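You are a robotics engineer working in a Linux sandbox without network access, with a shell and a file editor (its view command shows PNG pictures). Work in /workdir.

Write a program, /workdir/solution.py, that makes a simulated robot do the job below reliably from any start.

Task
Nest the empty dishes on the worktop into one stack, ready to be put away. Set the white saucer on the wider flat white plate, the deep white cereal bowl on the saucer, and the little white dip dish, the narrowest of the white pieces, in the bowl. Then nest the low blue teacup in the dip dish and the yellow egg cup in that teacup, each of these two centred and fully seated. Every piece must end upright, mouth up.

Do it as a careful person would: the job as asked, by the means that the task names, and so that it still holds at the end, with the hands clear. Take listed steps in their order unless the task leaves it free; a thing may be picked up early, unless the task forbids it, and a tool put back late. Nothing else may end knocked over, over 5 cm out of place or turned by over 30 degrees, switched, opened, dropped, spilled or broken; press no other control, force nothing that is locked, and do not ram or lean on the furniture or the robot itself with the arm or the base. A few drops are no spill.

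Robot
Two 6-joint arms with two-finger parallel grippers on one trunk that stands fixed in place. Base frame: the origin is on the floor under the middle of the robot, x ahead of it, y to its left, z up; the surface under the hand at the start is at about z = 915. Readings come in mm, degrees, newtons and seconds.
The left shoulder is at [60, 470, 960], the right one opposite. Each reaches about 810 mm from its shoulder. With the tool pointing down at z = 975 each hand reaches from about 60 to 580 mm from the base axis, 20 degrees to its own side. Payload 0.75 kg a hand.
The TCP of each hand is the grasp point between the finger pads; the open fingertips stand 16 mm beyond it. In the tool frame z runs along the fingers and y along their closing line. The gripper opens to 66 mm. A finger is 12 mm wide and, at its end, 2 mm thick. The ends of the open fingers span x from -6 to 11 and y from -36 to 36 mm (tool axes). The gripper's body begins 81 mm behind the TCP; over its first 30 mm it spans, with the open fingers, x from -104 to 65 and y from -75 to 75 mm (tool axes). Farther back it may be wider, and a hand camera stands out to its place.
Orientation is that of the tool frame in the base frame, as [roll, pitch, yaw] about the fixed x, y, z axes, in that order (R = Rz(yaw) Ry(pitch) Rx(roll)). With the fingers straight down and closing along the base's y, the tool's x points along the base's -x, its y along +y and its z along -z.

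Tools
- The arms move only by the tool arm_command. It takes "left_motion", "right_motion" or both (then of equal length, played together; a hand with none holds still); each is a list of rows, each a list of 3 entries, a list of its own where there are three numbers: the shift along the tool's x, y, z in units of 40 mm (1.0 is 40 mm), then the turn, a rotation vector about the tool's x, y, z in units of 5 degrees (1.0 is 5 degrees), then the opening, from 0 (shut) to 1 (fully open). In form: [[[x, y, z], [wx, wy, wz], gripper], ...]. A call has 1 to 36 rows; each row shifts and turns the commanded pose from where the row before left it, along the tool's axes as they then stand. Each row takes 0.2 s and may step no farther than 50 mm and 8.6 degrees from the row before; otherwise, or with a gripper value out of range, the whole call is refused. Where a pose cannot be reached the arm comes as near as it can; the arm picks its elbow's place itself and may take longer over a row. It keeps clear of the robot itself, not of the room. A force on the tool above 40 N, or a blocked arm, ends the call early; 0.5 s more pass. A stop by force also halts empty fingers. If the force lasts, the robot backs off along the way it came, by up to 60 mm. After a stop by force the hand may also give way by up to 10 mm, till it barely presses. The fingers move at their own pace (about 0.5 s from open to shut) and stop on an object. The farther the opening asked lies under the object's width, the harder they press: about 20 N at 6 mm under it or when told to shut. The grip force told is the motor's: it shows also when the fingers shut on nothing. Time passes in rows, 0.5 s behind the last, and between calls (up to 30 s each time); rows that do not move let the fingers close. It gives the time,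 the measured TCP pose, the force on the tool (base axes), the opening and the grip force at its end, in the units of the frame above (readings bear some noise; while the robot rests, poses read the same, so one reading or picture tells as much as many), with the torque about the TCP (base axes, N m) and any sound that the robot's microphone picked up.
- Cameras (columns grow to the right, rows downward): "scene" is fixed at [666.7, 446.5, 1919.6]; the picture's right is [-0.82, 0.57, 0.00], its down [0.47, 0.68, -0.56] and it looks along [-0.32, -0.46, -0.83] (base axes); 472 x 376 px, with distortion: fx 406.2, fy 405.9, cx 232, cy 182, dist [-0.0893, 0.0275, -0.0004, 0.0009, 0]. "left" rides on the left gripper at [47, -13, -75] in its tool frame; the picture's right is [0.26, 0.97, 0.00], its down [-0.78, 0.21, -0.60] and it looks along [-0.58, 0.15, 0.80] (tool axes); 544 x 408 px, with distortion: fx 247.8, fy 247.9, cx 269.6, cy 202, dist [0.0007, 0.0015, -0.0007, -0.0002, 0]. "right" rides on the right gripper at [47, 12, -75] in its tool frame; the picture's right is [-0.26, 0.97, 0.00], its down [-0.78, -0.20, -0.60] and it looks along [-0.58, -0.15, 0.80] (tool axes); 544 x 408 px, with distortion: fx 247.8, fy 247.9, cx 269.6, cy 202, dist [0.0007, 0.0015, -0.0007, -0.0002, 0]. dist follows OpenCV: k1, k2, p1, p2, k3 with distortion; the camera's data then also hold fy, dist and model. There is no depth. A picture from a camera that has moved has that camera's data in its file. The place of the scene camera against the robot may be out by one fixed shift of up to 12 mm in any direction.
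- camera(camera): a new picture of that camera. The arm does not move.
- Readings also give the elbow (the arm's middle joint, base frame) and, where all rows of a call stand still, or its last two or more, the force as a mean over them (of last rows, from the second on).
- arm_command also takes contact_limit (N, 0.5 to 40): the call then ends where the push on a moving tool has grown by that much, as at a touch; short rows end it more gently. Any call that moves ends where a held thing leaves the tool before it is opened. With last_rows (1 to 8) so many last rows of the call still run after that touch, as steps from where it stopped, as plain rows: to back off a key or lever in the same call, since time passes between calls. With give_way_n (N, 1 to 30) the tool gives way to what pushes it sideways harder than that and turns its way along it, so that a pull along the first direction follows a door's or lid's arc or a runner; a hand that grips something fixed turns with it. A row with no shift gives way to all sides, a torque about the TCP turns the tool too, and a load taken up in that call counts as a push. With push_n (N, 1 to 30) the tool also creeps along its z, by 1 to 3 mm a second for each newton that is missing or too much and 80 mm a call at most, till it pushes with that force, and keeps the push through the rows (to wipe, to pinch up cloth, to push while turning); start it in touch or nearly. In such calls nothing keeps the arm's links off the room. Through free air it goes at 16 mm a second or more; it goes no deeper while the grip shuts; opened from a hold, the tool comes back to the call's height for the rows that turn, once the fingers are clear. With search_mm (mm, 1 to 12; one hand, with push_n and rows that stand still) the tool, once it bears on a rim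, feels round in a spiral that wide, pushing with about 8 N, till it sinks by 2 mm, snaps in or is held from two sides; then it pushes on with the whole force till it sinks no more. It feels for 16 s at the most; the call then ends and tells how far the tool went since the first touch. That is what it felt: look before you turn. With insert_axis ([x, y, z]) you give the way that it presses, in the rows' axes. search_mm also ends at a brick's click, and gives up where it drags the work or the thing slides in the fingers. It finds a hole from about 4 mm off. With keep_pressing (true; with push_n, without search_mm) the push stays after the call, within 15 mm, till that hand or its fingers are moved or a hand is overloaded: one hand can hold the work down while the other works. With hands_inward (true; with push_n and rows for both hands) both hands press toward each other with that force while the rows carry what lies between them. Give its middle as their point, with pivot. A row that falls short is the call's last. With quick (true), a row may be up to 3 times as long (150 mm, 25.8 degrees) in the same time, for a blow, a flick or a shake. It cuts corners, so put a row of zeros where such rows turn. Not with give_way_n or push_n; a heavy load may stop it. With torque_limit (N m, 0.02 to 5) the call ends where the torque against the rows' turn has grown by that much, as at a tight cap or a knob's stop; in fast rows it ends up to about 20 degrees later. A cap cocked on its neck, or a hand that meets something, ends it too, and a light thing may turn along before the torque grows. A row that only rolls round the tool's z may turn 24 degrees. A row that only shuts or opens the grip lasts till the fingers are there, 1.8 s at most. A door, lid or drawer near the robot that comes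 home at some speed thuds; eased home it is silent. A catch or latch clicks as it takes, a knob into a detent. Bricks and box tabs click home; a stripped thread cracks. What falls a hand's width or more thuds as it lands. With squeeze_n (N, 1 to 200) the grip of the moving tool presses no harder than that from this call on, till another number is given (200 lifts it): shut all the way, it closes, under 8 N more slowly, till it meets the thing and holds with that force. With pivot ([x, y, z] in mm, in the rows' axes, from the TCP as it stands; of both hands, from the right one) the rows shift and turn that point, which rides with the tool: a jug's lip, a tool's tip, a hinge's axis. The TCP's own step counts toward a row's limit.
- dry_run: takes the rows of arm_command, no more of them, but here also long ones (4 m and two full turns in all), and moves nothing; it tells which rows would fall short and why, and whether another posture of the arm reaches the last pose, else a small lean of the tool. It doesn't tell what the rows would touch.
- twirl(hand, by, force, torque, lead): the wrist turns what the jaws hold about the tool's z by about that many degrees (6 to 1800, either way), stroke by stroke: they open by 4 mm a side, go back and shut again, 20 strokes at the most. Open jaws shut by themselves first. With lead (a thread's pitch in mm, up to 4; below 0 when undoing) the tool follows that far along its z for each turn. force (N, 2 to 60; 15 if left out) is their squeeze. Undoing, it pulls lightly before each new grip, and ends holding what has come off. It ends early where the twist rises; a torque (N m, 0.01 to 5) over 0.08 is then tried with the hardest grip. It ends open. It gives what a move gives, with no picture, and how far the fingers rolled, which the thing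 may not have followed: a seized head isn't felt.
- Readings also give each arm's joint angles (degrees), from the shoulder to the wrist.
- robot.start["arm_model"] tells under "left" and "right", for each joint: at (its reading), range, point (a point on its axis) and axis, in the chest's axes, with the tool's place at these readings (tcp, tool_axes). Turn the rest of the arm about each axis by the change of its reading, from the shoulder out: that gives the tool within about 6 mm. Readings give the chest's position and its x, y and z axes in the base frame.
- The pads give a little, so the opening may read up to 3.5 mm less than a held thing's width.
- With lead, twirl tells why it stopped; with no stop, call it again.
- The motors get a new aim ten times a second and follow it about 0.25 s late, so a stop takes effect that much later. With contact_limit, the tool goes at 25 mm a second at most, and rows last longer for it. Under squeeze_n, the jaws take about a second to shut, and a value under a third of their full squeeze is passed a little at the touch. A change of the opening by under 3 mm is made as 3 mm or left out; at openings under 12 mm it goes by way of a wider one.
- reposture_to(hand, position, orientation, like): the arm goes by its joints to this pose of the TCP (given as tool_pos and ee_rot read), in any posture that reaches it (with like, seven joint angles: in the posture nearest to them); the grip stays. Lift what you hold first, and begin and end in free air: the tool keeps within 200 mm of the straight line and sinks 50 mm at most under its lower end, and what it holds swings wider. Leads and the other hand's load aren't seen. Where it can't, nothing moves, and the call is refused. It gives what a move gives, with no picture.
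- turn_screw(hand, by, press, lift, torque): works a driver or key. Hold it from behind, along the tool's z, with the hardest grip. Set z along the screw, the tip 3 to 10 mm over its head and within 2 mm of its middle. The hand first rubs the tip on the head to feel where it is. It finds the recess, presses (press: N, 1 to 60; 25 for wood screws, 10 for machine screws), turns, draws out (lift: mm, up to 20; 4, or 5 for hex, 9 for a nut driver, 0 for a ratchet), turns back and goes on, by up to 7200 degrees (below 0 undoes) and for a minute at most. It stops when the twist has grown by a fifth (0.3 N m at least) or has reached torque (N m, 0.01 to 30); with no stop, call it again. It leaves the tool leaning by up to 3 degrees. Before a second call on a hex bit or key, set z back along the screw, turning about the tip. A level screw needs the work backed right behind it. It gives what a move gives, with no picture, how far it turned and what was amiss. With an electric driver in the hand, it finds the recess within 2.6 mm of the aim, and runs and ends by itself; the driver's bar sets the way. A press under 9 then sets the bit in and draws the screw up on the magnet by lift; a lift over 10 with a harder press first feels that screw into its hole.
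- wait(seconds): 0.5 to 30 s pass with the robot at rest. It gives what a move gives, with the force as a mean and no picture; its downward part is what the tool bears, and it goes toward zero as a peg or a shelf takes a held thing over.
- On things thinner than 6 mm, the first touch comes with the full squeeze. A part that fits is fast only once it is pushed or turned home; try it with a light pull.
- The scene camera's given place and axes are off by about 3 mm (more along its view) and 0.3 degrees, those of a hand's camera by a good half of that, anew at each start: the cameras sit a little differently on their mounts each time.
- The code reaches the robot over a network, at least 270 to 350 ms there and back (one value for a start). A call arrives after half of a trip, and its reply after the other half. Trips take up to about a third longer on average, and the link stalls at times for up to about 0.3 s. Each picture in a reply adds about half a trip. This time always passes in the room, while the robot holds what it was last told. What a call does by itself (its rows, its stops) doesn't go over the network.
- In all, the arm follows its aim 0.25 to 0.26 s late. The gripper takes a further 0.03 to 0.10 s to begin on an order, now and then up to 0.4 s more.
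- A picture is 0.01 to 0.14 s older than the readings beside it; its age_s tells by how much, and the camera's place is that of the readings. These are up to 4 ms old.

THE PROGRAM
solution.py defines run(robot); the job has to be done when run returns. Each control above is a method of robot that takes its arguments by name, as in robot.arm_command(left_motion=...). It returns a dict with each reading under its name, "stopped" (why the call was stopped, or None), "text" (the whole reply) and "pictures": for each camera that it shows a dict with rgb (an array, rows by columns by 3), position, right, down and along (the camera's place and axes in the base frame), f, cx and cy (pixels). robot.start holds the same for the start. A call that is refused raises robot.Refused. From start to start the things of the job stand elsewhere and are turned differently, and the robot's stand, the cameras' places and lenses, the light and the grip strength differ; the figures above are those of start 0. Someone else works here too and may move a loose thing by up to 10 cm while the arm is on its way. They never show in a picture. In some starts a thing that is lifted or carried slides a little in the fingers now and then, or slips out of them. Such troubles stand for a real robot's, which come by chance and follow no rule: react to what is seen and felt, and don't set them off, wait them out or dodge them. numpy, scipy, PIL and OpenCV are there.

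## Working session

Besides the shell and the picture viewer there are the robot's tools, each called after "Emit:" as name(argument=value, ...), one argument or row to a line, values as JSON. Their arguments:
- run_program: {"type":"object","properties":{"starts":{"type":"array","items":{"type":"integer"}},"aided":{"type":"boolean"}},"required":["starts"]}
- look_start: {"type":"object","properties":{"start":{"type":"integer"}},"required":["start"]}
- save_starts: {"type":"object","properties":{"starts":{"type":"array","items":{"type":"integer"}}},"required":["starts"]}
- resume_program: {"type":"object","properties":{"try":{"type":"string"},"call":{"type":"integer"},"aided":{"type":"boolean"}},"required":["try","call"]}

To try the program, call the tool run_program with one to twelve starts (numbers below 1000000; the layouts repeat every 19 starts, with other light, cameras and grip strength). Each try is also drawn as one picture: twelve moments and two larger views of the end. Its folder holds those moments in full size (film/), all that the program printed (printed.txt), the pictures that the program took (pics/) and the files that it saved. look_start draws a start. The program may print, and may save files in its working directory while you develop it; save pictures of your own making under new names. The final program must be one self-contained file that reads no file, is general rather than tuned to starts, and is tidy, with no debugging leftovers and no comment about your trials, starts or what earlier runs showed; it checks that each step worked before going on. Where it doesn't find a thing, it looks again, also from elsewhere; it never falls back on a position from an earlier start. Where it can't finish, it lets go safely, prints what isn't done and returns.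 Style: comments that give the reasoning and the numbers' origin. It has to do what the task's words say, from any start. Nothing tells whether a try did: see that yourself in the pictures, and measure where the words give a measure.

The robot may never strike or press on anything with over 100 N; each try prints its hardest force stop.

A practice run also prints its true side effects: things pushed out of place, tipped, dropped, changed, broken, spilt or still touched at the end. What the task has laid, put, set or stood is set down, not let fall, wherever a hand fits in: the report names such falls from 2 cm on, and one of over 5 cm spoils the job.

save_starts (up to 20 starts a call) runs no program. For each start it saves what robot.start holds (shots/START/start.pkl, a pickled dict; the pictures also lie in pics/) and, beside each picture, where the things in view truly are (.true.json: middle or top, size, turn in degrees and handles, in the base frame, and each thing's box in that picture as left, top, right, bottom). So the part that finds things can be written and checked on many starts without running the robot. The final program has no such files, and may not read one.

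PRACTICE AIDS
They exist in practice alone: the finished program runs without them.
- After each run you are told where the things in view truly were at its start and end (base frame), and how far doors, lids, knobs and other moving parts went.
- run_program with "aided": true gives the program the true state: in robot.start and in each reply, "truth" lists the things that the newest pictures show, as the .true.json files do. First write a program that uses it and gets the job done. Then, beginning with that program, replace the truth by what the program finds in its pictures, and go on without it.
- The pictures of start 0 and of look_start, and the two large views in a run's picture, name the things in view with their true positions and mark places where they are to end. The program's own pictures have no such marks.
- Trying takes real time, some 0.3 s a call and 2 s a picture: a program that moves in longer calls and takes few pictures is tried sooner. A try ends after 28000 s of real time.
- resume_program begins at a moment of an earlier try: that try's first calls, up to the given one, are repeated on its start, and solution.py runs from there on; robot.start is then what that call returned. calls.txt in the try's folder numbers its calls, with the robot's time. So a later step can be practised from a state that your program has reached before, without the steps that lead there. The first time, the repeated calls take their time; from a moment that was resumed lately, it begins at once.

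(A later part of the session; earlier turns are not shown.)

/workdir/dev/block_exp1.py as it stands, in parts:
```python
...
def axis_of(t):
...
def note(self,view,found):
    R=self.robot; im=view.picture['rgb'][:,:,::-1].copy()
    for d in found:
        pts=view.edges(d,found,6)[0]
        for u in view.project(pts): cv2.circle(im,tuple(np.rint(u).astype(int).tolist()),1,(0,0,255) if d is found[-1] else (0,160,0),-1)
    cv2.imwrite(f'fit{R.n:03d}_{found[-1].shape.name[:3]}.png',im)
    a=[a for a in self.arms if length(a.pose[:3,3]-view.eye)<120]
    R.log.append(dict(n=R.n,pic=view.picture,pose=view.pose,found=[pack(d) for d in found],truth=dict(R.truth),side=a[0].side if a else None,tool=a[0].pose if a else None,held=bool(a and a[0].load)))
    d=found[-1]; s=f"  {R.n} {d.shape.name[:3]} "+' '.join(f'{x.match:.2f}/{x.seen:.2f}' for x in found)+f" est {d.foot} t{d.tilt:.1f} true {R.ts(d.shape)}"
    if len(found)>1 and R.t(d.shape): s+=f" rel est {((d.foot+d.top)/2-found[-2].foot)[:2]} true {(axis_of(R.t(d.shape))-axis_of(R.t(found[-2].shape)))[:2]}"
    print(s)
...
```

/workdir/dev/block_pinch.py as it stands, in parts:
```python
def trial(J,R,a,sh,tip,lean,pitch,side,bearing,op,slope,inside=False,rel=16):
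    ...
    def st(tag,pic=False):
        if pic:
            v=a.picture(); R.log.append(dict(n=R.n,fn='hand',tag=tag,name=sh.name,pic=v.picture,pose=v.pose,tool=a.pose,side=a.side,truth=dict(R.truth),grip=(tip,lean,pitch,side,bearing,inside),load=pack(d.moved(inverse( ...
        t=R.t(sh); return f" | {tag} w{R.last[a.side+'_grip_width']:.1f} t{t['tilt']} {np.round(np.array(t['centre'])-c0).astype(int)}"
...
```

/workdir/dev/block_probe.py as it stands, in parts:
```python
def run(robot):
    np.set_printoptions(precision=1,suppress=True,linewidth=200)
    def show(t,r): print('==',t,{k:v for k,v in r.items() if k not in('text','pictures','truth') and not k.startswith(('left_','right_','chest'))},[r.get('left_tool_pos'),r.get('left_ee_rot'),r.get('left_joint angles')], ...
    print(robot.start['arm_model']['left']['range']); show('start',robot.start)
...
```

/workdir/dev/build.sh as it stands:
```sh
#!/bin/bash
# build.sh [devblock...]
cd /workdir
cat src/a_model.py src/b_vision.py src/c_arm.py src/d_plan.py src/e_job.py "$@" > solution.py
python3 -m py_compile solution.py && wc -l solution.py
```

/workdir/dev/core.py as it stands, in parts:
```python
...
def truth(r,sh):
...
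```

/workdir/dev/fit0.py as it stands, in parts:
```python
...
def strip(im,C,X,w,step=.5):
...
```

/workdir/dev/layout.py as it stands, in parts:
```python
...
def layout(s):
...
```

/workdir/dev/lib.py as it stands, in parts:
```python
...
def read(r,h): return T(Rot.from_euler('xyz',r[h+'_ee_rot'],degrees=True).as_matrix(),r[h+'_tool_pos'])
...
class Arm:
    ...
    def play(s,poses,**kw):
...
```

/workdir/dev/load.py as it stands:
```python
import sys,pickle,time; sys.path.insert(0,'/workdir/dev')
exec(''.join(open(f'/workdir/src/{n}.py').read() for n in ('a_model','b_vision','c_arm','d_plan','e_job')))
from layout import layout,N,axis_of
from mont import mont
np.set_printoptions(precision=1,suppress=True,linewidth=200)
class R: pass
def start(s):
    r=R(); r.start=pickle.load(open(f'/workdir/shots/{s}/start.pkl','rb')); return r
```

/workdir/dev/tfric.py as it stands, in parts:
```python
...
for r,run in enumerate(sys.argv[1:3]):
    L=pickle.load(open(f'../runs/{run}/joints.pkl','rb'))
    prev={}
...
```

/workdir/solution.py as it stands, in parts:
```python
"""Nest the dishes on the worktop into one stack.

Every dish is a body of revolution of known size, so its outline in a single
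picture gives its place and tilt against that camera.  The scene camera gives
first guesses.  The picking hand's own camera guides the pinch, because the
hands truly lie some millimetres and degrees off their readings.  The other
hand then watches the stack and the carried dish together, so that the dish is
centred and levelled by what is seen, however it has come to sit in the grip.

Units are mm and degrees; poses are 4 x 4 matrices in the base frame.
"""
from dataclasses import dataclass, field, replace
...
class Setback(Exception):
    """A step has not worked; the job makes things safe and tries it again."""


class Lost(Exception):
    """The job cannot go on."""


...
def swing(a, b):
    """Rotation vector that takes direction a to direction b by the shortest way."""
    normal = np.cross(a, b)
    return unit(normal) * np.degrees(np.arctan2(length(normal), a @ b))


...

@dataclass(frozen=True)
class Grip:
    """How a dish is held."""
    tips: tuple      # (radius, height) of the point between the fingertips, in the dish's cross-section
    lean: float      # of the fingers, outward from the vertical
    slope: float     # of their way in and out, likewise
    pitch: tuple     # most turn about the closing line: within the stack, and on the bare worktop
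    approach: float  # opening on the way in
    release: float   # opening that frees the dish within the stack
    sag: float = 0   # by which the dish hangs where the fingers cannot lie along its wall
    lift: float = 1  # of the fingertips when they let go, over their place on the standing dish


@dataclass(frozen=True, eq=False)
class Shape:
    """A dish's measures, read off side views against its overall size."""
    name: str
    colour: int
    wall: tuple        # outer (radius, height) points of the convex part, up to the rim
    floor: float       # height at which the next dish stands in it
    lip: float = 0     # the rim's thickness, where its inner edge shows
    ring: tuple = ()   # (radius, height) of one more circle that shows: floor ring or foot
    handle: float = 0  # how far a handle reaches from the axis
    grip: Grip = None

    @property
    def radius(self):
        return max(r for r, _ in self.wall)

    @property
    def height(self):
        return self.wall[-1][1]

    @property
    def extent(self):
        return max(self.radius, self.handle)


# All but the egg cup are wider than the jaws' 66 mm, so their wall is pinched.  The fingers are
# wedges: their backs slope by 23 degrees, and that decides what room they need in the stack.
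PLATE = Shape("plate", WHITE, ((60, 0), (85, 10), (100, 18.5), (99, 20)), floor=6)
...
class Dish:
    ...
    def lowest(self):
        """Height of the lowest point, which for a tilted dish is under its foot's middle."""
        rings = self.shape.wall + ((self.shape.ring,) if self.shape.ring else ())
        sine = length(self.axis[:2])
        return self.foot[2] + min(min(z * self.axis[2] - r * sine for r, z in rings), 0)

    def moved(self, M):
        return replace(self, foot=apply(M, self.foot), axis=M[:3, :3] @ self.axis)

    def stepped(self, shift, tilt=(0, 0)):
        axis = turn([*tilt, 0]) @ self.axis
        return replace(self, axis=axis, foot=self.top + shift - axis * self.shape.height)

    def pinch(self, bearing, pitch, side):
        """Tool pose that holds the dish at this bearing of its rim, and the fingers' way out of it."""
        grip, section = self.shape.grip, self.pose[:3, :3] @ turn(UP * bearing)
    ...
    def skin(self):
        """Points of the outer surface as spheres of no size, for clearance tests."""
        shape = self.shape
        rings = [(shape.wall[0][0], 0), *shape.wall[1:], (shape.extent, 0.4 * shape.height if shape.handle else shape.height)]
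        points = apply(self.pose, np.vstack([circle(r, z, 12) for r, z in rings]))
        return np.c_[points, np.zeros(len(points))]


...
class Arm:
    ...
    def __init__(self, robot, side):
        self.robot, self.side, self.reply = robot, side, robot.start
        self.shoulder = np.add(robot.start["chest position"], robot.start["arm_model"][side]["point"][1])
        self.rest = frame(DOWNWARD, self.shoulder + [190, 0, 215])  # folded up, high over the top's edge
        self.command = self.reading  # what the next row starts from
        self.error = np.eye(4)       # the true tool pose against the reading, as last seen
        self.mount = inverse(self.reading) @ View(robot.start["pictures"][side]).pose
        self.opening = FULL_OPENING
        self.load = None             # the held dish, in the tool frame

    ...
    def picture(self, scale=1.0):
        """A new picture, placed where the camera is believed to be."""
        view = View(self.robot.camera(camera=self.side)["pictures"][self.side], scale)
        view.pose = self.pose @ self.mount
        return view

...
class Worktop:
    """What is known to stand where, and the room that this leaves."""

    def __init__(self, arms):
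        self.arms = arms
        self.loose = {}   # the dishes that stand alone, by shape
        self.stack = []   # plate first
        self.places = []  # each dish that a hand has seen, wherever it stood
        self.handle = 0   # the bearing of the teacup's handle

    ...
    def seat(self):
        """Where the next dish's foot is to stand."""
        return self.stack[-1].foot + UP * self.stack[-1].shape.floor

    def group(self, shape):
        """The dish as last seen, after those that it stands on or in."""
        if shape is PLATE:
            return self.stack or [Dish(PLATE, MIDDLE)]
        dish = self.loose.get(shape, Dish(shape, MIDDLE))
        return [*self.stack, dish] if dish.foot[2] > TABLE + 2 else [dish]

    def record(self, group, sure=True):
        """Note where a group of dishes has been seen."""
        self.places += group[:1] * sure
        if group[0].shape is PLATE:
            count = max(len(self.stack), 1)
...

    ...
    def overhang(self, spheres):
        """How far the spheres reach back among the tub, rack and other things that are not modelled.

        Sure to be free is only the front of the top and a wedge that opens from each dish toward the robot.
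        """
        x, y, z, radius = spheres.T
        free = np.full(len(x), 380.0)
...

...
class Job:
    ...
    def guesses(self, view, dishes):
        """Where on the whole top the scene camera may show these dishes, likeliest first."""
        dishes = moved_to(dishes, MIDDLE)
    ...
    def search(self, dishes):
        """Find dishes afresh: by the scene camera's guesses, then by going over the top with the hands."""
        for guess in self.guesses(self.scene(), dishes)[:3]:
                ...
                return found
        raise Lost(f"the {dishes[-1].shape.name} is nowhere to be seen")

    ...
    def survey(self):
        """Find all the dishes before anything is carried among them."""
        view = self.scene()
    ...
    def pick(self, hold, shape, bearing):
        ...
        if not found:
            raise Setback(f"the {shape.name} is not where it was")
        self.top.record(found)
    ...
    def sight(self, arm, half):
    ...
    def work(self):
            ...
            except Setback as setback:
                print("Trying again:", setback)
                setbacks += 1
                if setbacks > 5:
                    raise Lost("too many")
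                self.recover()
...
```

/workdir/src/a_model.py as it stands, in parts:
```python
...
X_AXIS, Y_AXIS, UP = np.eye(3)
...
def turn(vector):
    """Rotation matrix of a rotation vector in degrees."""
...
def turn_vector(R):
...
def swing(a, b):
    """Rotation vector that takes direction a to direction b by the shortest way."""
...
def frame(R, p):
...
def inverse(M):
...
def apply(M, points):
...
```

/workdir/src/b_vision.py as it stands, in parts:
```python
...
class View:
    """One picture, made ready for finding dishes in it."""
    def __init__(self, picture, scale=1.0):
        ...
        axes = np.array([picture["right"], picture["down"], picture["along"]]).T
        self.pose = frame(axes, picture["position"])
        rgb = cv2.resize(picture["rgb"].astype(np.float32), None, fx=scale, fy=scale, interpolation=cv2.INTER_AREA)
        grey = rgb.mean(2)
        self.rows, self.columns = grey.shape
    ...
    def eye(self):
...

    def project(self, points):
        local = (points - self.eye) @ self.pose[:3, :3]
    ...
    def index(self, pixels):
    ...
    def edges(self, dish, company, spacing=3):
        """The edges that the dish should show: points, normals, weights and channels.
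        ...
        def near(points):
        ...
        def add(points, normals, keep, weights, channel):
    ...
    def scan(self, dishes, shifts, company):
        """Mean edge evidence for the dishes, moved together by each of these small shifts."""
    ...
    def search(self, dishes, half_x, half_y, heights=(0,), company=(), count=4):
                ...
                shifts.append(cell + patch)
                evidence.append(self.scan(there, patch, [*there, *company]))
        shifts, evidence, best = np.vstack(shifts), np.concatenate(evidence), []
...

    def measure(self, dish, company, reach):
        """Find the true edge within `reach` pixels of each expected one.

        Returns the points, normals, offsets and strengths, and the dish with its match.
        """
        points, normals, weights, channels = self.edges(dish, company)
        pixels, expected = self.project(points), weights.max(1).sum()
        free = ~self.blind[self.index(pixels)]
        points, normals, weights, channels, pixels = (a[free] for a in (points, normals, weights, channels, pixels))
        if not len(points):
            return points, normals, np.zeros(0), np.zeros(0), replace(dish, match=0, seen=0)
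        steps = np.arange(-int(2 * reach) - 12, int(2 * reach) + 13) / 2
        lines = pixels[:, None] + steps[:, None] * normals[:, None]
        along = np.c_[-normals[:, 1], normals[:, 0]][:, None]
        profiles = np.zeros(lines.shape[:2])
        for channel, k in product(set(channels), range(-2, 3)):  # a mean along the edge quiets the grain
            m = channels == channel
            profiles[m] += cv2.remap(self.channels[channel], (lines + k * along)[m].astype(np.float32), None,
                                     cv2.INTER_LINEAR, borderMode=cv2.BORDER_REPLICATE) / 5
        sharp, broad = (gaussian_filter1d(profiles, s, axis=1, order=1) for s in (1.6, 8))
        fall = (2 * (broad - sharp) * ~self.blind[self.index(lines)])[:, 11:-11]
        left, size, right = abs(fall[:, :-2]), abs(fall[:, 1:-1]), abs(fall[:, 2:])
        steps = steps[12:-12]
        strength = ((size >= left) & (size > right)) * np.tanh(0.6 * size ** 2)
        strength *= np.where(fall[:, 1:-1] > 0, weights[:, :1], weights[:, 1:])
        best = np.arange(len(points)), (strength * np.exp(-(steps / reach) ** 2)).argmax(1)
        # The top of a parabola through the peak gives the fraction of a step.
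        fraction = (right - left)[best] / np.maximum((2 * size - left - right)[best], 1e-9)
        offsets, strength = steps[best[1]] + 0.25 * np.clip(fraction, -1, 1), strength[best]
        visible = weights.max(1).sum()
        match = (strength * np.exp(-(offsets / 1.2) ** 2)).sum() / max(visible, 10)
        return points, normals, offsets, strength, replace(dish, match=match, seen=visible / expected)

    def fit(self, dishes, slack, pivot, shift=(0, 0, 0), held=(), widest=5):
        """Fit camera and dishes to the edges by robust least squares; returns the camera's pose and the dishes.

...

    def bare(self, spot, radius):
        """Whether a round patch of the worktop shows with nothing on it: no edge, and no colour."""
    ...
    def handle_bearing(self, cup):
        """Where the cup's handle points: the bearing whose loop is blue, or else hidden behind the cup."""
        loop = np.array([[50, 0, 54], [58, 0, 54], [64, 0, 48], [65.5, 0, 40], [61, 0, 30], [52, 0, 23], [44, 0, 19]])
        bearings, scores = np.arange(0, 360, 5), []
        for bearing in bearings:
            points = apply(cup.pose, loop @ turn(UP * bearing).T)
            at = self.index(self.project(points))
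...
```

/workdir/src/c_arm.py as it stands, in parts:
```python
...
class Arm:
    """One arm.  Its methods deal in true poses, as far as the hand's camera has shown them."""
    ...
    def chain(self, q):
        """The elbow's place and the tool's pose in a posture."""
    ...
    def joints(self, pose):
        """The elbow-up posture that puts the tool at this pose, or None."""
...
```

Emit:
run_program(
  starts=[18],
  aided=true,
)

```text
start 18: the program ran to its end; ended at 22 s after 15 calls; force stops 0; side effects: none; picture: runs/012_start18/film.png
truly, at the start (base frame, mm): saucer middle [287.0, 715.0, 925.0], turned 153.0 degrees; side plate middle [373.0, 362.0, 925.0], turned -107.0 degrees; cereal bowl middle [306.0, 68.0, 949.0], turned -52.0 degrees; dip dish middle [531.0, 85.0, 930.0], turned 100.0 degrees; teacup middle [521.0, 648.0, 946.0], turned 36.0 degrees; egg cup middle [634.0, 278.0, 946.0], turned 130.0 degrees; ice cube tray middle [540.0, -520.0, 931.0], turned -88.0 degrees; blue dish cloth middle [566.0, -286.0, 919.0], its own corners [[584.0, -289.0, 917.0], [485.0, -355.0, 919.0], [631.0, -343.0, 916.0], [623.0, -198.0, 918.0]], 73% lying open; teaspoon middle [655.0, -530.0, 922.0], turned -80.0 degrees
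truly, at the end (base frame, mm): saucer middle [287.0, 715.0, 925.0], turned 153.0 degrees; side plate middle [373.0, 362.0, 925.0], turned -107.0 degrees; cereal bowl middle [306.0, 68.0, 949.0], turned -52.0 degrees; dip dish middle [531.0, 85.0, 930.0], turned 100.0 degrees; teacup middle [521.0, 648.0, 946.0], turned 36.0 degrees; egg cup middle [634.0, 278.0, 946.0], turned 130.0 degrees; ice cube tray middle [540.0, -520.0, 931.0], turned -88.0 degrees; blue dish cloth middle [566.0, -286.0, 919.0], its own corners [[584.0, -289.0, 917.0], [485.0, -355.0, 919.0], [631.0, -343.0, 916.0], [623.0, -198.0, 918.0]], 73% lying open; teaspoon middle [655.0, -530.0, 922.0], turned -80.0 degrees
s the arm can: row 5 (row 5: joint 5 at its end (1 is at the shoulder); short by 0.0 mm and 5.0 degrees)', "left joints allow a turn about the tool's z of: [180.0, -160.0]"]
== zero {'stopped': None, 'clock': 11.4, "left joints allow a turn about the tool's z of": [180.0, -160.0]} [[314.7, 439.7, 1164.0], [179.9, -18.1, 179.8], [5.6, -5.2, 0.0, 77.9, 1.9, 125.5, 6.2]] | ['clock: 11.4', "left joints allow a turn about the tool's z of: [180.0, -160.0]"]
== z40 {'stopped': None, 'clock': 12.6, "left joints allow a turn about the tool's z of": [180.0, -160.0]} [[307.2, 439.2, 1123.5], [179.8, -19.2, 179.9], [5.7, -7.8, 0.0, 88.8, 1.9, 118.1, 6.2]] | ['clock: 12.6', "left joints allow a turn about the tool's z of: [180.0, -160.0]"]
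== rep {'stopped': None, 'clock': 13.6} [[307.1, 438.9, 1122.4], [179.8, -19.2, 179.9], [5.8, -7.9, 0.0, 89.1, 1.9, 117.9, 6.2]] | ['clock: 13.6']
== rep {'stopped': None, 'clock': 15.3} [[282.2, 299.5, 1148.8], [178.6, -2.3, 180.0], [37.3, -11.1, 0.0, 85.2, 0.3, 108.6, 37.3]] | ['clock: 15.3']
== zero {'stopped': None, 'clock': 16.3, "left joints allow a turn about the tool's z of": [210.0, -130.0]} [[282.1, 299.0, 1149.2], [178.7, -2.2, 179.9], [37.4, -11.1, 0.0, 85.1, 0.3, 108.6, 37.4]] | ['clock: 16.3', "left joints allow a turn about the tool's z of: [210.0, -130.0]"]
== hit {'stopped': None, 'clock': 19.6, 'left hand out of reach, approached as far as the arm can': 'row 12 (row 12: joint 5 at its end (1 is at the shoulder); short by 11.0 mm and 0.0 degrees)', "left joints allow a turn about the tool's z of": [230.0, -110.0]} [[280.3, 71.7, 1153.0], [179.3, -0.6, -180.0], [61.0, 33.1, 0.0, 21.4, 0.3, 126.3, 61.1]] | ['clock: 19.6', 'left hand out of reach, approached as far as the arm can: row 12 (row 12: joint 5 at its end (1 is at the shoulder); short by 11.0 mm and 0.0 degrees)', "left joints allow a turn about the tool's z of: [230.0, -110.0]"]
[300.2, -469.2, 1158.7]
== zero {'stopped': None, 'clock': 20.7, "left joints allow a turn about the tool's z of": [230.0, -110.0]} [[280.0, 71.2, 1153.1], [179.3, -0.6, -180.0], [61.0, 33.4, 0.0, 20.8, 0.3, 126.6, 61.1]] | ['clock: 20.7', "left joints allow a turn about the tool's z of: [230.0, -110.0]"]
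== back {'stopped': None, 'clock': 22.1, "left joints allow a turn about the tool's z of": [230.0, -120.0]} [[283.1, 147.6, 1144.2], [178.4, -1.4, -179.9], [55.2, 11.2, 0.0, 59.1, 0.3, 111.8, 55.3]] | ['clock: 22.1', "left joints allow a turn about the tool's z of: [230.0, -120.0]"]
```

```bash
cd /workdir; head -8 runs/012_start18/printed.txt | cut -c1-1100; cd dev; python3 -c "
from load import *
for s in (0,5,18):
  r=start(s)
  for side in ('left','right'):
    a=Arm(r,side); print(a.shoulder,a.posture,a.joints(a.pose),(inverse(a.pose)@a.chain(a.posture)[1])[:3,3])
"
```

```text
[[-175.0, 175.0], [-104.0, 70.0], [0.0, 0.0], [2.0, 178.0], [-175.0, 175.0], [-105.0, 126.0], [-175.0, 175.0]]
== start {'stopped': None, 'clock': 0.0, 'arm_model': {'left': {'at': [6.61, -15.62, 0.0, 86.28, 0.06, 109.9, 6.48], 'range': [[-175.0, 175.0], [-104.0, 70.0], [0.0, 0.0], [2.0, 178.0], [-175.0, 175.0], [-105.0, 126.0], [-175.0, 175.0]], 'point': [[60.0, 470.0, -48.0], [60.0, 470.0, 0.0], [60.0, 470.0, 0.0], [36.7, 472.7, 305.0], [224.2, 451.0, 371.2], [317.9, 440.1, 404.3], [316.9, 440.1, 299.6]], 'axis': [[0.0, 0.0, -1.0], [0.1151, 0.9934, 0.0], [0.0, 0.0, 0.0], [0.1151, 0.9934, 0.0], [-0.9373, 0.1086, -0.3312], [0.1154, 0.9933, -0.001], [0.0099, -0.0002, 1.0]], 'slides': [False, False, False, False, False, False, False], 'tcp': [316.0, 440.2, 204.6], 'tool_axes': [[-1.0, 0.0019, 0.0091], [0.0019, 1.0, 0.0002], [-0.0091, 0.0002, -1.0]]}, 'right': {'at': [0.07, -19.32, 0.0, 90.78, 0.11, 108.83, 0.18], 'range': [[-175.0, 175.0], [-104.0, 70.0], [0.0, 0.0], [2.0, 178.0], [-175.0, 175.0], [-105.0, 126.0], [-175.0, 175.0]], 'point': [[60.0, -470.0, -48.1], [60.0, -470.0, 0.0], [60.0, -470.0, 0.0], [16.9, -470.1, 302.8], [206.6, -469.8, 366.4], [301.4, -469.7, 398.2], [300.8, -469.5, 293
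== zero {'stopped': None, 'clock': 0.9, "left joints allow a turn about the tool's z of": [180.0, -160.0]} [[315.9, 440.1, 1164.7], [180.0, -0.5, 179.9], [6.6, -15.6, 0.0, 86.3, 0.1, 109.9, 6.5]] | ['clock: 0.9', "left joints allow a turn about the tool's z of: [180.0, -160.0]"]
== dry {'stopped': None, 'every row is in reach': ''} [None, None, None] | ['every row is in reach']
== dry2 {'stopped': None, 'left hand would fall short': 'row 5, 6, 7, 8, 9, 10, 11, 12 (row 5: joint 5 at its end (1 is at the shoulder); short by 1.0 mm and 5.0 degrees; no clear posture reaches the last pose from here)'} [None, None, None] | ['left hand would fall short: row 5, 6, 7, 8, 9, 10, 11, 12 (row 5: joint 5 at its end (1 is at the shoulder); short by 1.0 mm and 5.0 degrees; no clear posture reaches the last pose from here)']
== dry3 {'stopped': None, 'left hand would fall short': 'row 9, 10, 11, 12, 13, 14, 15, 16, 17 (row 9: joint 5 at its end (1 is at the shoulder); short by 25.0 mm and 0.0 degrees; no clear posture reaches the last pose from here)'} [None, None, None] | ['left hand would fall short: row 9, 10, 11, 12, 13, 14, 15, 16, 17 (row 9: joint 5 at its end (1 is at the shoulder); short by 25.0 mm and 0.0 degrees; no clear posture reaches the last pose from here)']
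== go {'stopped': None, 'clock': 5.3, "left joints allow a turn about the tool's z of": [200.0, -150.0]} [[315.7, 440.4, 1164.7], [179.8, 59.0, 179.8], [19.3, -52.2, 0.0, 127.4, -22.0, 49.4, 24.8]] | ['clock: 5.3', "left joints allow a turn about the tool's z of: [200.0, -150.0]"]
== go2 {'stopped': None, 'clock': 10.3, 'left hand out of reach, approached as far as the arm can': 'row 5 (row 5: joint 5 at its end (1 is at the shoulder); short by 0.0 mm and 5.0 degrees)', "left joints allow a turn about the tool's z of": [180.0, -160.0]} [[314.6, 439.7, 1163.8], [179.9, -18.2, 179.8], [5.6, -5.2, 0.0, 77.9, 1.9, 125.5, 6.2]] | ['clock: 10.3', 'left hand out of reach, approached as far as the arm can: row 5 (row 5: joint 5 at its end (1 is at the shoulder); short by 0.0 mm and 5.0 degrees)', "left joints allow a turn about the tool's z of: [180.0, -160.0]"]
[ 59.9 470.  959.8] [  0.1 -19.   90.   -0.1 109.5   0.2] [  0.1 -19.1  90.   -0.1 109.6   0.2] [-0.5 -0.1  0.3]
[  59.9 -470.   959.8] [ 48.8  -3.3  73.5   0.2 110.2  48.8] [ 48.8  -3.4  73.5   0.2 110.3  48.8] [-0.2  0.4  0.3]
[ 59.8 470.1 960.2] [-49.2   5.   58.8  -0.  116.7 -49.1] [-49.2   5.   58.8   0.  116.7 -49. ] [ 0.3 -0.2  0.1]
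[  59.8 -469.9  960.2] [ -0.1 -19.2  90.8   0.1 109.    0.1] [ -0.2 -19.2  90.8   0.1 109.    0.1] [0.1 0.2 0.3]
[ 60.  469.9 960. ] [ -6.6 -15.6  86.3  -0.1 109.9  -6.5] [ -6.6 -15.7  86.3  -0.1 109.9  -6.5] [-0.5 -0.2  0.5]
[  60.  -470.1  960. ] [  0.1 -19.3  90.8   0.1 108.8   0.2] [  0.1 -19.4  90.8   0.1 108.8   0.2] [-0.5  0.1  0.4]
```

```bash
cd /workdir/dev; cat > terr.py <<'E'
from load import *
from scipy.optimize import least_squares
NAME={'plate':'side plate','bowl':'cereal bowl'}
def ax(t):
    c=np.array(t['centre'][:2]+[915],float)
    if t['name']=='teacup':
        a=np.radians(t['yaw']); c[:2]-=13*np.array([np.cos(a),np.sin(a)])
    return c
for run,s in (('011_start10',10),('011_start13',13),('011_start18',18)):
  L=pickle.load(open(f'../runs/{run}/log.pkl','rb'))
  for side in ('left','right'):
    a=Arm(start(s),side); D=[]
    for e in L:
        f=e['found'][0]
        if e['fn']!='look' or e['side']!=side or f['match']<.7 or f['seen']<.7 or (s==13 and e['n']>60): continue
        given=View(e['pic']).pose; q=a.joints(given@inverse(a.mount))
        D.append((q,apply(inverse(e['pose']),f['foot']),e['pose'][2,:3],ax(e['truth'][NAME.get(f['name'],f['name'])]),f['name'],e['n'],turn_vector(e['pose'][:3,:3]@given[:3,:3].T)))
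    if len(D)<4: continue
    def res(x,mode,prior=True):
        r=[]
        for q,p,up,true,*_ in D:
            if mode=='joint': C=a.chain(q+x[:6])[1]@a.mount@frame(np.eye(3),x[6:9])
            elif mode=='tool': C=a.chain(q)[1]@frame(turn(x[:3]),x[3:6]*3)@a.mount
            else: C=a.chain(q+x[:6])[1]@frame(turn(x[9:12]),x[6:9]*3)@a.mount
            r+=[*(apply(C,p)-true)/2,*swing(C[:3,:3]@up,UP)[:2]/.6]
        return np.r_[r,x/3] if prior else np.reshape(r,(-1,5))*[2,2,2,.6,.6]
    print(run,side,len(D),'raw rms',np.sqrt((res(np.zeros(12),'joint',False)**2).mean(0)))
    for mode in ('tool','joint','both'):
        x=least_squares(res,np.zeros(12),args=(mode,)).x
        print('  ',mode,x,'rms',np.sqrt((res(x,mode,False)**2).mean(0)))
    if len(D)>10:
        for d,r,r0 in zip(D,res(x,mode,False),res(0*x,mode,False)): print('     ',d[5],d[4][:3],d[0],r0,r)
E
python3 terr.py
```

```text
011_start10 left 5 raw rms [13.1 12.4  4.2  3.   2.6]
   tool [-3.7 -0.  -3.  -0.3  0.8  0.4  0.   0.   0.   0.   0.   0. ] rms [3.2 1.9 4.3 1.3 1.2]
   joint [-1.4  0.7 -0.9  3.7  0.6 -3.3  1.4 -0.3  0.3  0.   0.   0. ] rms [0.9 1.  3.5 1.3 1.2]
   both [-1.5  0.9 -1.3  2.   0.8 -1.7  0.3  2.8  0.4 -1.8 -0.1 -1.7] rms [0.8 0.8 3.5 1.3 1.2]
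011_start10 right 12 raw rms [12.6  8.4  4.4  1.7  1.9]
   tool [ 2.2 -0.8  3.4 -1.8 -0.3  0.1  0.   0.   0.   0.   0.   0. ] rms [2.3 3.5 3.3 0.9 1.2]
   joint [ 1.  -0.3  0.6 -2.5 -0.8  2.2 -0.3  3.7  2.3  0.   0.   0. ] rms [1.4 0.7 2.  0.7 0.9]
   both [ 1.3 -0.3  1.4 -3.5 -0.9  1.  -2.  -0.8 -1.5 -1.2 -0.6  1. ] rms [1.4 0.7 2.  0.7 0.7]
      10 pla [54.4  4.1 77.3 -0.8 98.9  4. ] [-16.8   3.2  -0.3  -0.5  -2.1] [-1.  -0.2  0.9  0.4  0.1]
      12 dip [ 25.  -15.6  96.    1.1  86.4   4.3] [-14.3  14.   -2.7  -1.4  -2.1] [-2.8  1.3 -0.4  0.1 -0.9]
      14 egg [ 33.6  10.8  77.9 -20.9  70.9  52.5] [ -8.8   3.8 -12.9  -1.6  -3.9] [ 1.2 -0.5  1.  -0.3 -1.1]
      16 bow [ 21.7 -24.5  98.5   1.1 109.7   4.4] [-14.2  16.5   0.2  -2.2  -1.4] [ 0.5  0.1 -0.5 -0.3 -0. ]
      18 pla [53.8  6.9 79.8  2.2 94.1  1. ] [-14.    2.9   0.8  -0.8  -2.3] [-0.8 -0.4  1.1  0.2 -0.2]
      54 pla [52.7 14.6 73.9  1.7 94.9  0.5] [-11.3   1.5  -0.2   0.5  -1.1] [ 0.1 -0.8  0.1  1.6  1.1]
      56 pla [53.2  8.6 75.9  0.6 95.6  2.1] [-13.7   2.5   0.7  -0.6  -2.2] [-0.3 -0.5  1.5  0.3 -0. ]
      58 bow [ 22.1 -25.3 106.3   2.8  98.9   0.8] [-11.7  13.7   0.3  -2.5  -1.1] [ 0.4 -0.6 -0.5 -0.6  0.1]
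      94 dip [24.1 12.8 73.8  1.6 93.1  1. ] [-9.   8.4  0.5 -2.4 -0.8] [ 0.1  0.5  1.4 -0.5  0.5]
      191 pla [ 51.1  13.9  56.2   2.3 109.6   2.8] [-15.7   3.5   3.3  -2.5  -1.5] [ 0.   0.4  3.5 -1.6  0.5]
      193 egg [16.6 22.9 57.4  3.  83.3  0.5] [-4.4  7.6 -6.2 -1.9 -2. ] [ 2.1  0.9 -4.5 -0.3 -1.1]
      235 pla [ 50.6  16.9  50.    2.5 109.7   1.8] [-12.5   1.6  -3.4  -1.6  -0.5] [ 2.4 -0.8 -3.  -0.7  1.3]
011_start13 left 5 raw rms [ 4.6 14.7  2.   1.3  0.8]
   tool [-0.3  1.5 -2.   2.2  1.3 -0.6  0.   0.   0.   0.   0.   0. ] rms [2.6 0.8 3.1 0.4 0.4]
   joint [ 0.  -0.8  0.7  0.2  1.6 -2.   1.3  2.   0.9  0.   0.   0. ] rms [2.6 1.  2.2 0.5 0.4]
   both [-0.2 -0.9  0.9  1.4  0.7 -0.9  0.2  0.2 -0.2  1.2  1.1 -0.9] rms [2.2 1.3 2.2 0.4 0.4]
011_start18 left 6 raw rms [9.2 7.2 2.3 2.2 1.4]
   tool [ 2.1  0.3 -1.4  1.  -1.2 -0.7  0.   0.   0.   0.   0.   0. ] rms [5.3 4.1 3.  0.5 0.7]
   joint [ 1.3 -1.   1.8 -2.6 -1.   0.7 -1.4  4.4 -3.6  0.   0.   0. ] rms [3.9 1.3 2.9 0.4 0.7]
   both [ 1.5 -1.   3.6 -1.9 -1.2  0.  -2.6 -2.3 -5.   0.8 -1.5  0. ] rms [2.7 1.5 2.9 0.4 0.7]
```

```bash
cd /workdir && cp -r src src_v1 && cat > src/a_model.py <<'E'
"""Nest the dishes on the worktop into one stack.

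Every dish is a body of revolution of known size, so its outline in a picture gives its place and
tilt against that camera.  The scene camera gives first guesses.  The picking hand's own camera
guides the pinch, because the hands truly lie some millimetres and degrees off their readings.
The other hand then watches the stack and the carried dish together, so that the dish is centred
and levelled by what is seen, however it has come to sit in the grip.  Each dish that has been let
go is measured from two sides, and is taken up again if it does not sit.

Units are mm and degrees; poses are 4 x 4 matrices in the base frame, postures six joint angles.
"""
from collections import Counter
from copy import copy
from dataclasses import dataclass, field, replace
from itertools import product

import cv2
import numpy as np
from numpy.linalg import inv
from scipy.linalg import block_diag
from scipy.ndimage import gaussian_filter1d
from scipy.spatial.transform import Rotation

TABLE = 915.0  # the worktop's height, as given; each close look corrects the hand against it
X_AXIS, Y_AXIS, UP = np.eye(3)
FLAT = np.array([1.0, 1.0, 0.0])


class Setback(Exception):
    """A step has not worked; the job makes things safe and tries it again."""


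class Lost(Exception):
    """The job cannot go on."""


# ---------------------------------------------------------------- geometry

def length(v):
    return np.linalg.norm(v, axis=-1)


def unit(v):
    return v / (length(v)[..., None] + 1e-12)


def turn(vectors):
    """Rotation matrices of rotation vectors."""
    return Rotation.from_rotvec(np.radians(vectors).reshape(-1, 3)).as_matrix().reshape(*np.shape(vectors), 3)


def about(axis, angles):
    return turn(np.multiply.outer(angles, axis))


def turn_vector(M):
    return np.degrees(Rotation.from_matrix(M[:3, :3]).as_rotvec())


def swing(a, b):
    """Rotation vector that takes direction a to direction b by the shortest way."""
    normal = np.cross(a, b)
    return unit(normal) * np.degrees(np.arctan2(length(normal), a @ b))


def wrap(angle):
    return (angle + 180) % 360 - 180


def heading(v):
    return np.degrees(np.arctan2(v[..., 1], v[..., 0]))


def frame(R, p):
    M = np.zeros(np.broadcast_shapes(np.shape(R)[:-2], np.shape(p)[:-1]) + (4, 4))
    M[..., :3, :3], M[..., :3, 3], M[..., 3, 3] = R, p, 1
    return M


def apply(M, points):
    return points @ M[:3, :3].T + M[:3, 3]


def shifted(M, v):
    return frame(M[..., :3, :3], M[..., :3, 3] + v)


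def turned_about(point, vector):
    R = turn(vector)
    return frame(R, point - R @ point)


def circle(radius, z, count=96):
    a = np.linspace(0, 2 * np.pi, count, endpoint=False)
    return np.c_[radius * np.cos(a), radius * np.sin(a), np.full(count, z)]


def grid(half_x, half_y, step, heights=(0,)):
    xs, ys = (np.arange(-int(h / step), int(h / step) + 1) * step for h in (half_x, half_y))
    return np.stack(np.meshgrid(xs, ys, heights), -1).reshape(-1, 3).astype(float)


def doubt_of(across, height, tilt):
    """A doubt is the covariance of a shift in x, y, z and a tilt about x and y."""
    return np.diag([across, across, height, tilt, tilt]) ** 2.0


# ---------------------------------------------------------------- the dishes

WHITE, BLUE, YELLOW = range(3)


@dataclass(frozen=True)
class Grip:
    """How a dish is held."""
    tips: tuple      # (radius, height) of the point between the fingertips, in the dish's cross-section
    lean: float      # of the fingers, outward from the vertical
    slope: float     # of their way in and out, likewise
    pitch: tuple     # most turn about the closing line: within the stack, and on the bare worktop
    approach: float  # opening on the way in
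    release: float   # opening that frees the dish within the stack
    sag: float = 0   # by which the dish hangs where the fingers cannot lie along its wall


@dataclass(frozen=True, eq=False)
class Shape:
    """A dish's measures, read off side views against its overall size."""
    name: str
    colour: int
    wall: tuple        # outer (radius, height) points of the convex part, up to the rim
    floor: float       # height at which the next dish stands in it
    usual: float       # share of its edges that a good picture bears out; a wrong place gets half that
    lip: float = 0     # the rim's thickness, where its inner edge shows
    ring: tuple = ()   # (radius, height) of one more circle that shows: floor ring or foot
    handle: float = 0  # how far a handle reaches from the axis
    leeway: float = 0  # how far off the middle of the dish under it it may stand
    grip: Grip = None

    @property
    def radius(self):
        return max(r for r, _ in self.wall)

    @property
    def height(self):
        return self.wall[-1][1]

    @property
    def extent(self):
        return max(self.radius, self.handle)


# All but the egg cup are wider than the jaws' 66 mm, so their wall is pinched.  The fingers are
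# wedges: their backs slope by 23 degrees, and that decides what room they need in the stack.
PLATE = Shape("plate", WHITE, ((60, 0), (85, 10), (100, 18.5), (99, 20)), floor=6, usual=0.9)
# The saucer's wall rises at only 28 degrees.  The fingers come 40 degrees over the worktop, so that
# the lower one fits between saucer and plate; the saucer hangs, and the plate levels it again.
SAUCER = Shape("saucer", WHITE, ((34, 0), (45, 4), (62, 11.5), (75, 18.5), (74, 20)), floor=6, usual=0.85,
               ring=(30.3, 5.7), leeway=10, grip=Grip((56, 15.5), 50, 64, (0, 0), 24, 18, sag=17))
BOWL = Shape("bowl", WHITE, ((34, 0), (38, 8), (53, 20), (65, 35), (71.4, 51), (74.8, 66.5), (74, 68)), floor=8,
             usual=0.72, lip=3.5, ring=(32.5, 10), leeway=7, grip=Grip((69, 46), 17, 14, (36, 48), 34, 32))
# The bowl leaves no room for leaning fingers, so the dip dish hangs from steep ones.
DIP_DISH = Shape("dip dish", WHITE, ((24, 0), (33, 8), (40, 18), (42.5, 28.7), (41.5, 30)), floor=8, usual=0.8,
                 lip=3, leeway=7, grip=Grip((38.5, 17), 5, 3, (24, 48), 28, 16, sag=8))
TEACUP = Shape("teacup", BLUE, ((22, 0), (24, 5), (32, 18), (38.7, 29), (41, 40), (43, 61), (42, 62)), floor=7,
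               usual=0.66, lip=2.5, handle=69, leeway=5, grip=Grip((40.3, 45), 8, 5, (36, 48), 30, 24))
# The egg cup is held across its bowl, near the rim, which comes to stand 7 mm over the teacup's.
EGG_CUP = Shape("egg cup", YELLOW, ((11, 27), (18, 31), (22.5, 37), (24, 45), (25, 61), (24, 62)), floor=32,
                usual=0.75, lip=2.5, ring=(22, 3), leeway=5, grip=Grip((0, 46), 0, 0, (36, 66), 66, 56))
ORDER = (PLATE, SAUCER, BOWL, DIP_DISH, TEACUP, EGG_CUP)

# How far a dish may be from where it is thought to be, against those that it is seen with.
ON_TABLE = doubt_of(0.1, 0.1, 0.1)
IN_STACK = doubt_of(1, 0.4, 0.5)
NUDGED = doubt_of(3, 0.6, 1)
ASKEW = doubt_of(5, 4, 6)
CARRIED = doubt_of(10, 6, 6)
FALLEN = doubt_of(30, 10, 10)


@dataclass(frozen=True, eq=False)
class Dish:
    shape: Shape
    foot: np.ndarray
    axis: np.ndarray = field(default_factory=lambda: UP)
    doubt: np.ndarray = field(default_factory=lambda: ON_TABLE)  # of the rim's middle
    match: float = 0  # share of the visible edges that the last pictures bore out, against the usual
    seen: float = 0   # share of the edges that were visible in them

    @property
    def pose(self):
        x = unit(np.cross(Y_AXIS, self.axis))
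        return frame(np.c_[x, np.cross(self.axis, x), self.axis], self.foot)

    @property
    def top(self):
        return self.foot + self.axis * self.shape.height

    @property
    def middle(self):
        return (self.foot + self.top) / 2

    @property
    def tilt(self):
        return length(swing(self.axis, UP))

    @property
    def spread(self):
        return np.sqrt(self.doubt.diagonal()[:2].max())

    @property
    def lowest(self):
        """Height of the lowest point, which for a tilted dish is under its foot's middle."""
        rings = self.shape.wall + ((self.shape.ring,) if self.shape.ring else ())
        sine = length(self.axis[:2])
        return self.foot[2] + min(min(z * self.axis[2] - r * sine for r, z in rings), 0)

    def moved(self, M):
        return replace(self, foot=apply(M, self.foot), axis=M[:3, :3] @ self.axis)

    def stepped(self, shift, tilt=(0, 0)):
        axis = turn([*tilt, 0]) @ self.axis
        return replace(self, axis=axis, foot=self.top + shift - axis * self.shape.height)

    def skin(self):
        """Points of the outer surface as spheres of no size, for clearance tests."""
        shape = self.shape
        rings = [(shape.wall[0][0], 0), *shape.wall[1:], (shape.extent, shape.height * (0.4 if shape.handle else 1))]
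        points = apply(self.pose, np.vstack([circle(r, z, 12) for r, z in rings]))
        return np.c_[points, np.zeros(len(points))]


E
python3 - <<'E'
s=open('/workdir/src/b_vision.py').read()
s=s.replace('inverse(','inv(')
s=s.replace('''        self.pose = frame(axes, picture["position"])
''','''        self.pose = frame(axes, picture["position"])
        self.pivot, self.doubt = self.eye, doubt_of(30, 6, 0.2)  # of the camera's pose against what it sees
''')
s=s.replace('''    def project(self, points):''','''    def moved(self, M):
        view = copy(self)
        view.pose, view.pivot = M @ self.pose, apply(M, self.pivot)
        return view

    def shifted(self, v):
        return self.moved(shifted(np.eye(4), v))

    def project(self, points):''')
a=s.index('    def measure(self'); b=s.index('    def bare(self')
s=s[:a]+'''    def measure(self, dish, company, reach):
        """Find the true edge within `reach` pixels of each expected one.

        Returns the points, the pixels by which each mm in x, y, z moves their edge, the offsets and
        the strengths; then the weight of the edges that are borne out, visible and expected.
        """
        points, normals, weights, channels = self.edges(dish, company)
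        pixels, expected = self.project(points), weights.max(1).sum()
        free = ~self.blind[self.index(pixels)]
        points, normals, weights, channels, pixels = (a[free] for a in (points, normals, weights, channels, pixels))
        if not len(points):
            return points, points, np.zeros(0), np.zeros(0), (0, 0, expected)
        steps = np.arange(-int(2 * reach) - 12, int(2 * reach) + 13) / 2
        lines = pixels[:, None] + steps[:, None] * normals[:, None]
        along = np.c_[-normals[:, 1], normals[:, 0]][:, None]
        profiles = np.zeros(lines.shape[:2])
        for channel, k in product(set(channels), range(-2, 3)):  # a mean along the edge quiets the grain
            m = channels == channel
            profiles[m] += cv2.remap(self.channels[channel], (lines + k * along)[m].astype(np.float32), None,
                                     cv2.INTER_LINEAR, borderMode=cv2.BORDER_REPLICATE) / 5
        sharp, broad = (gaussian_filter1d(profiles, s, axis=1, order=1) for s in (1.6, 8))
        fall = (2 * (broad - sharp) * ~self.blind[self.index(lines)])[:, 11:-11]
        left, size, right = abs(fall[:, :-2]), abs(fall[:, 1:-1]), abs(fall[:, 2:])
        steps = steps[12:-12]
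        strength = ((size >= left) & (size > right)) * np.tanh(0.6 * size ** 2)
        strength *= np.where(fall[:, 1:-1] > 0, weights[:, :1], weights[:, 1:])
        best = np.arange(len(points)), (strength * np.exp(-(steps / reach) ** 2)).argmax(1)
        # The top of a parabola through the peak gives the fraction of a step.
        fraction = (right - left)[best] / np.maximum((2 * size - left - right)[best], 1e-9)
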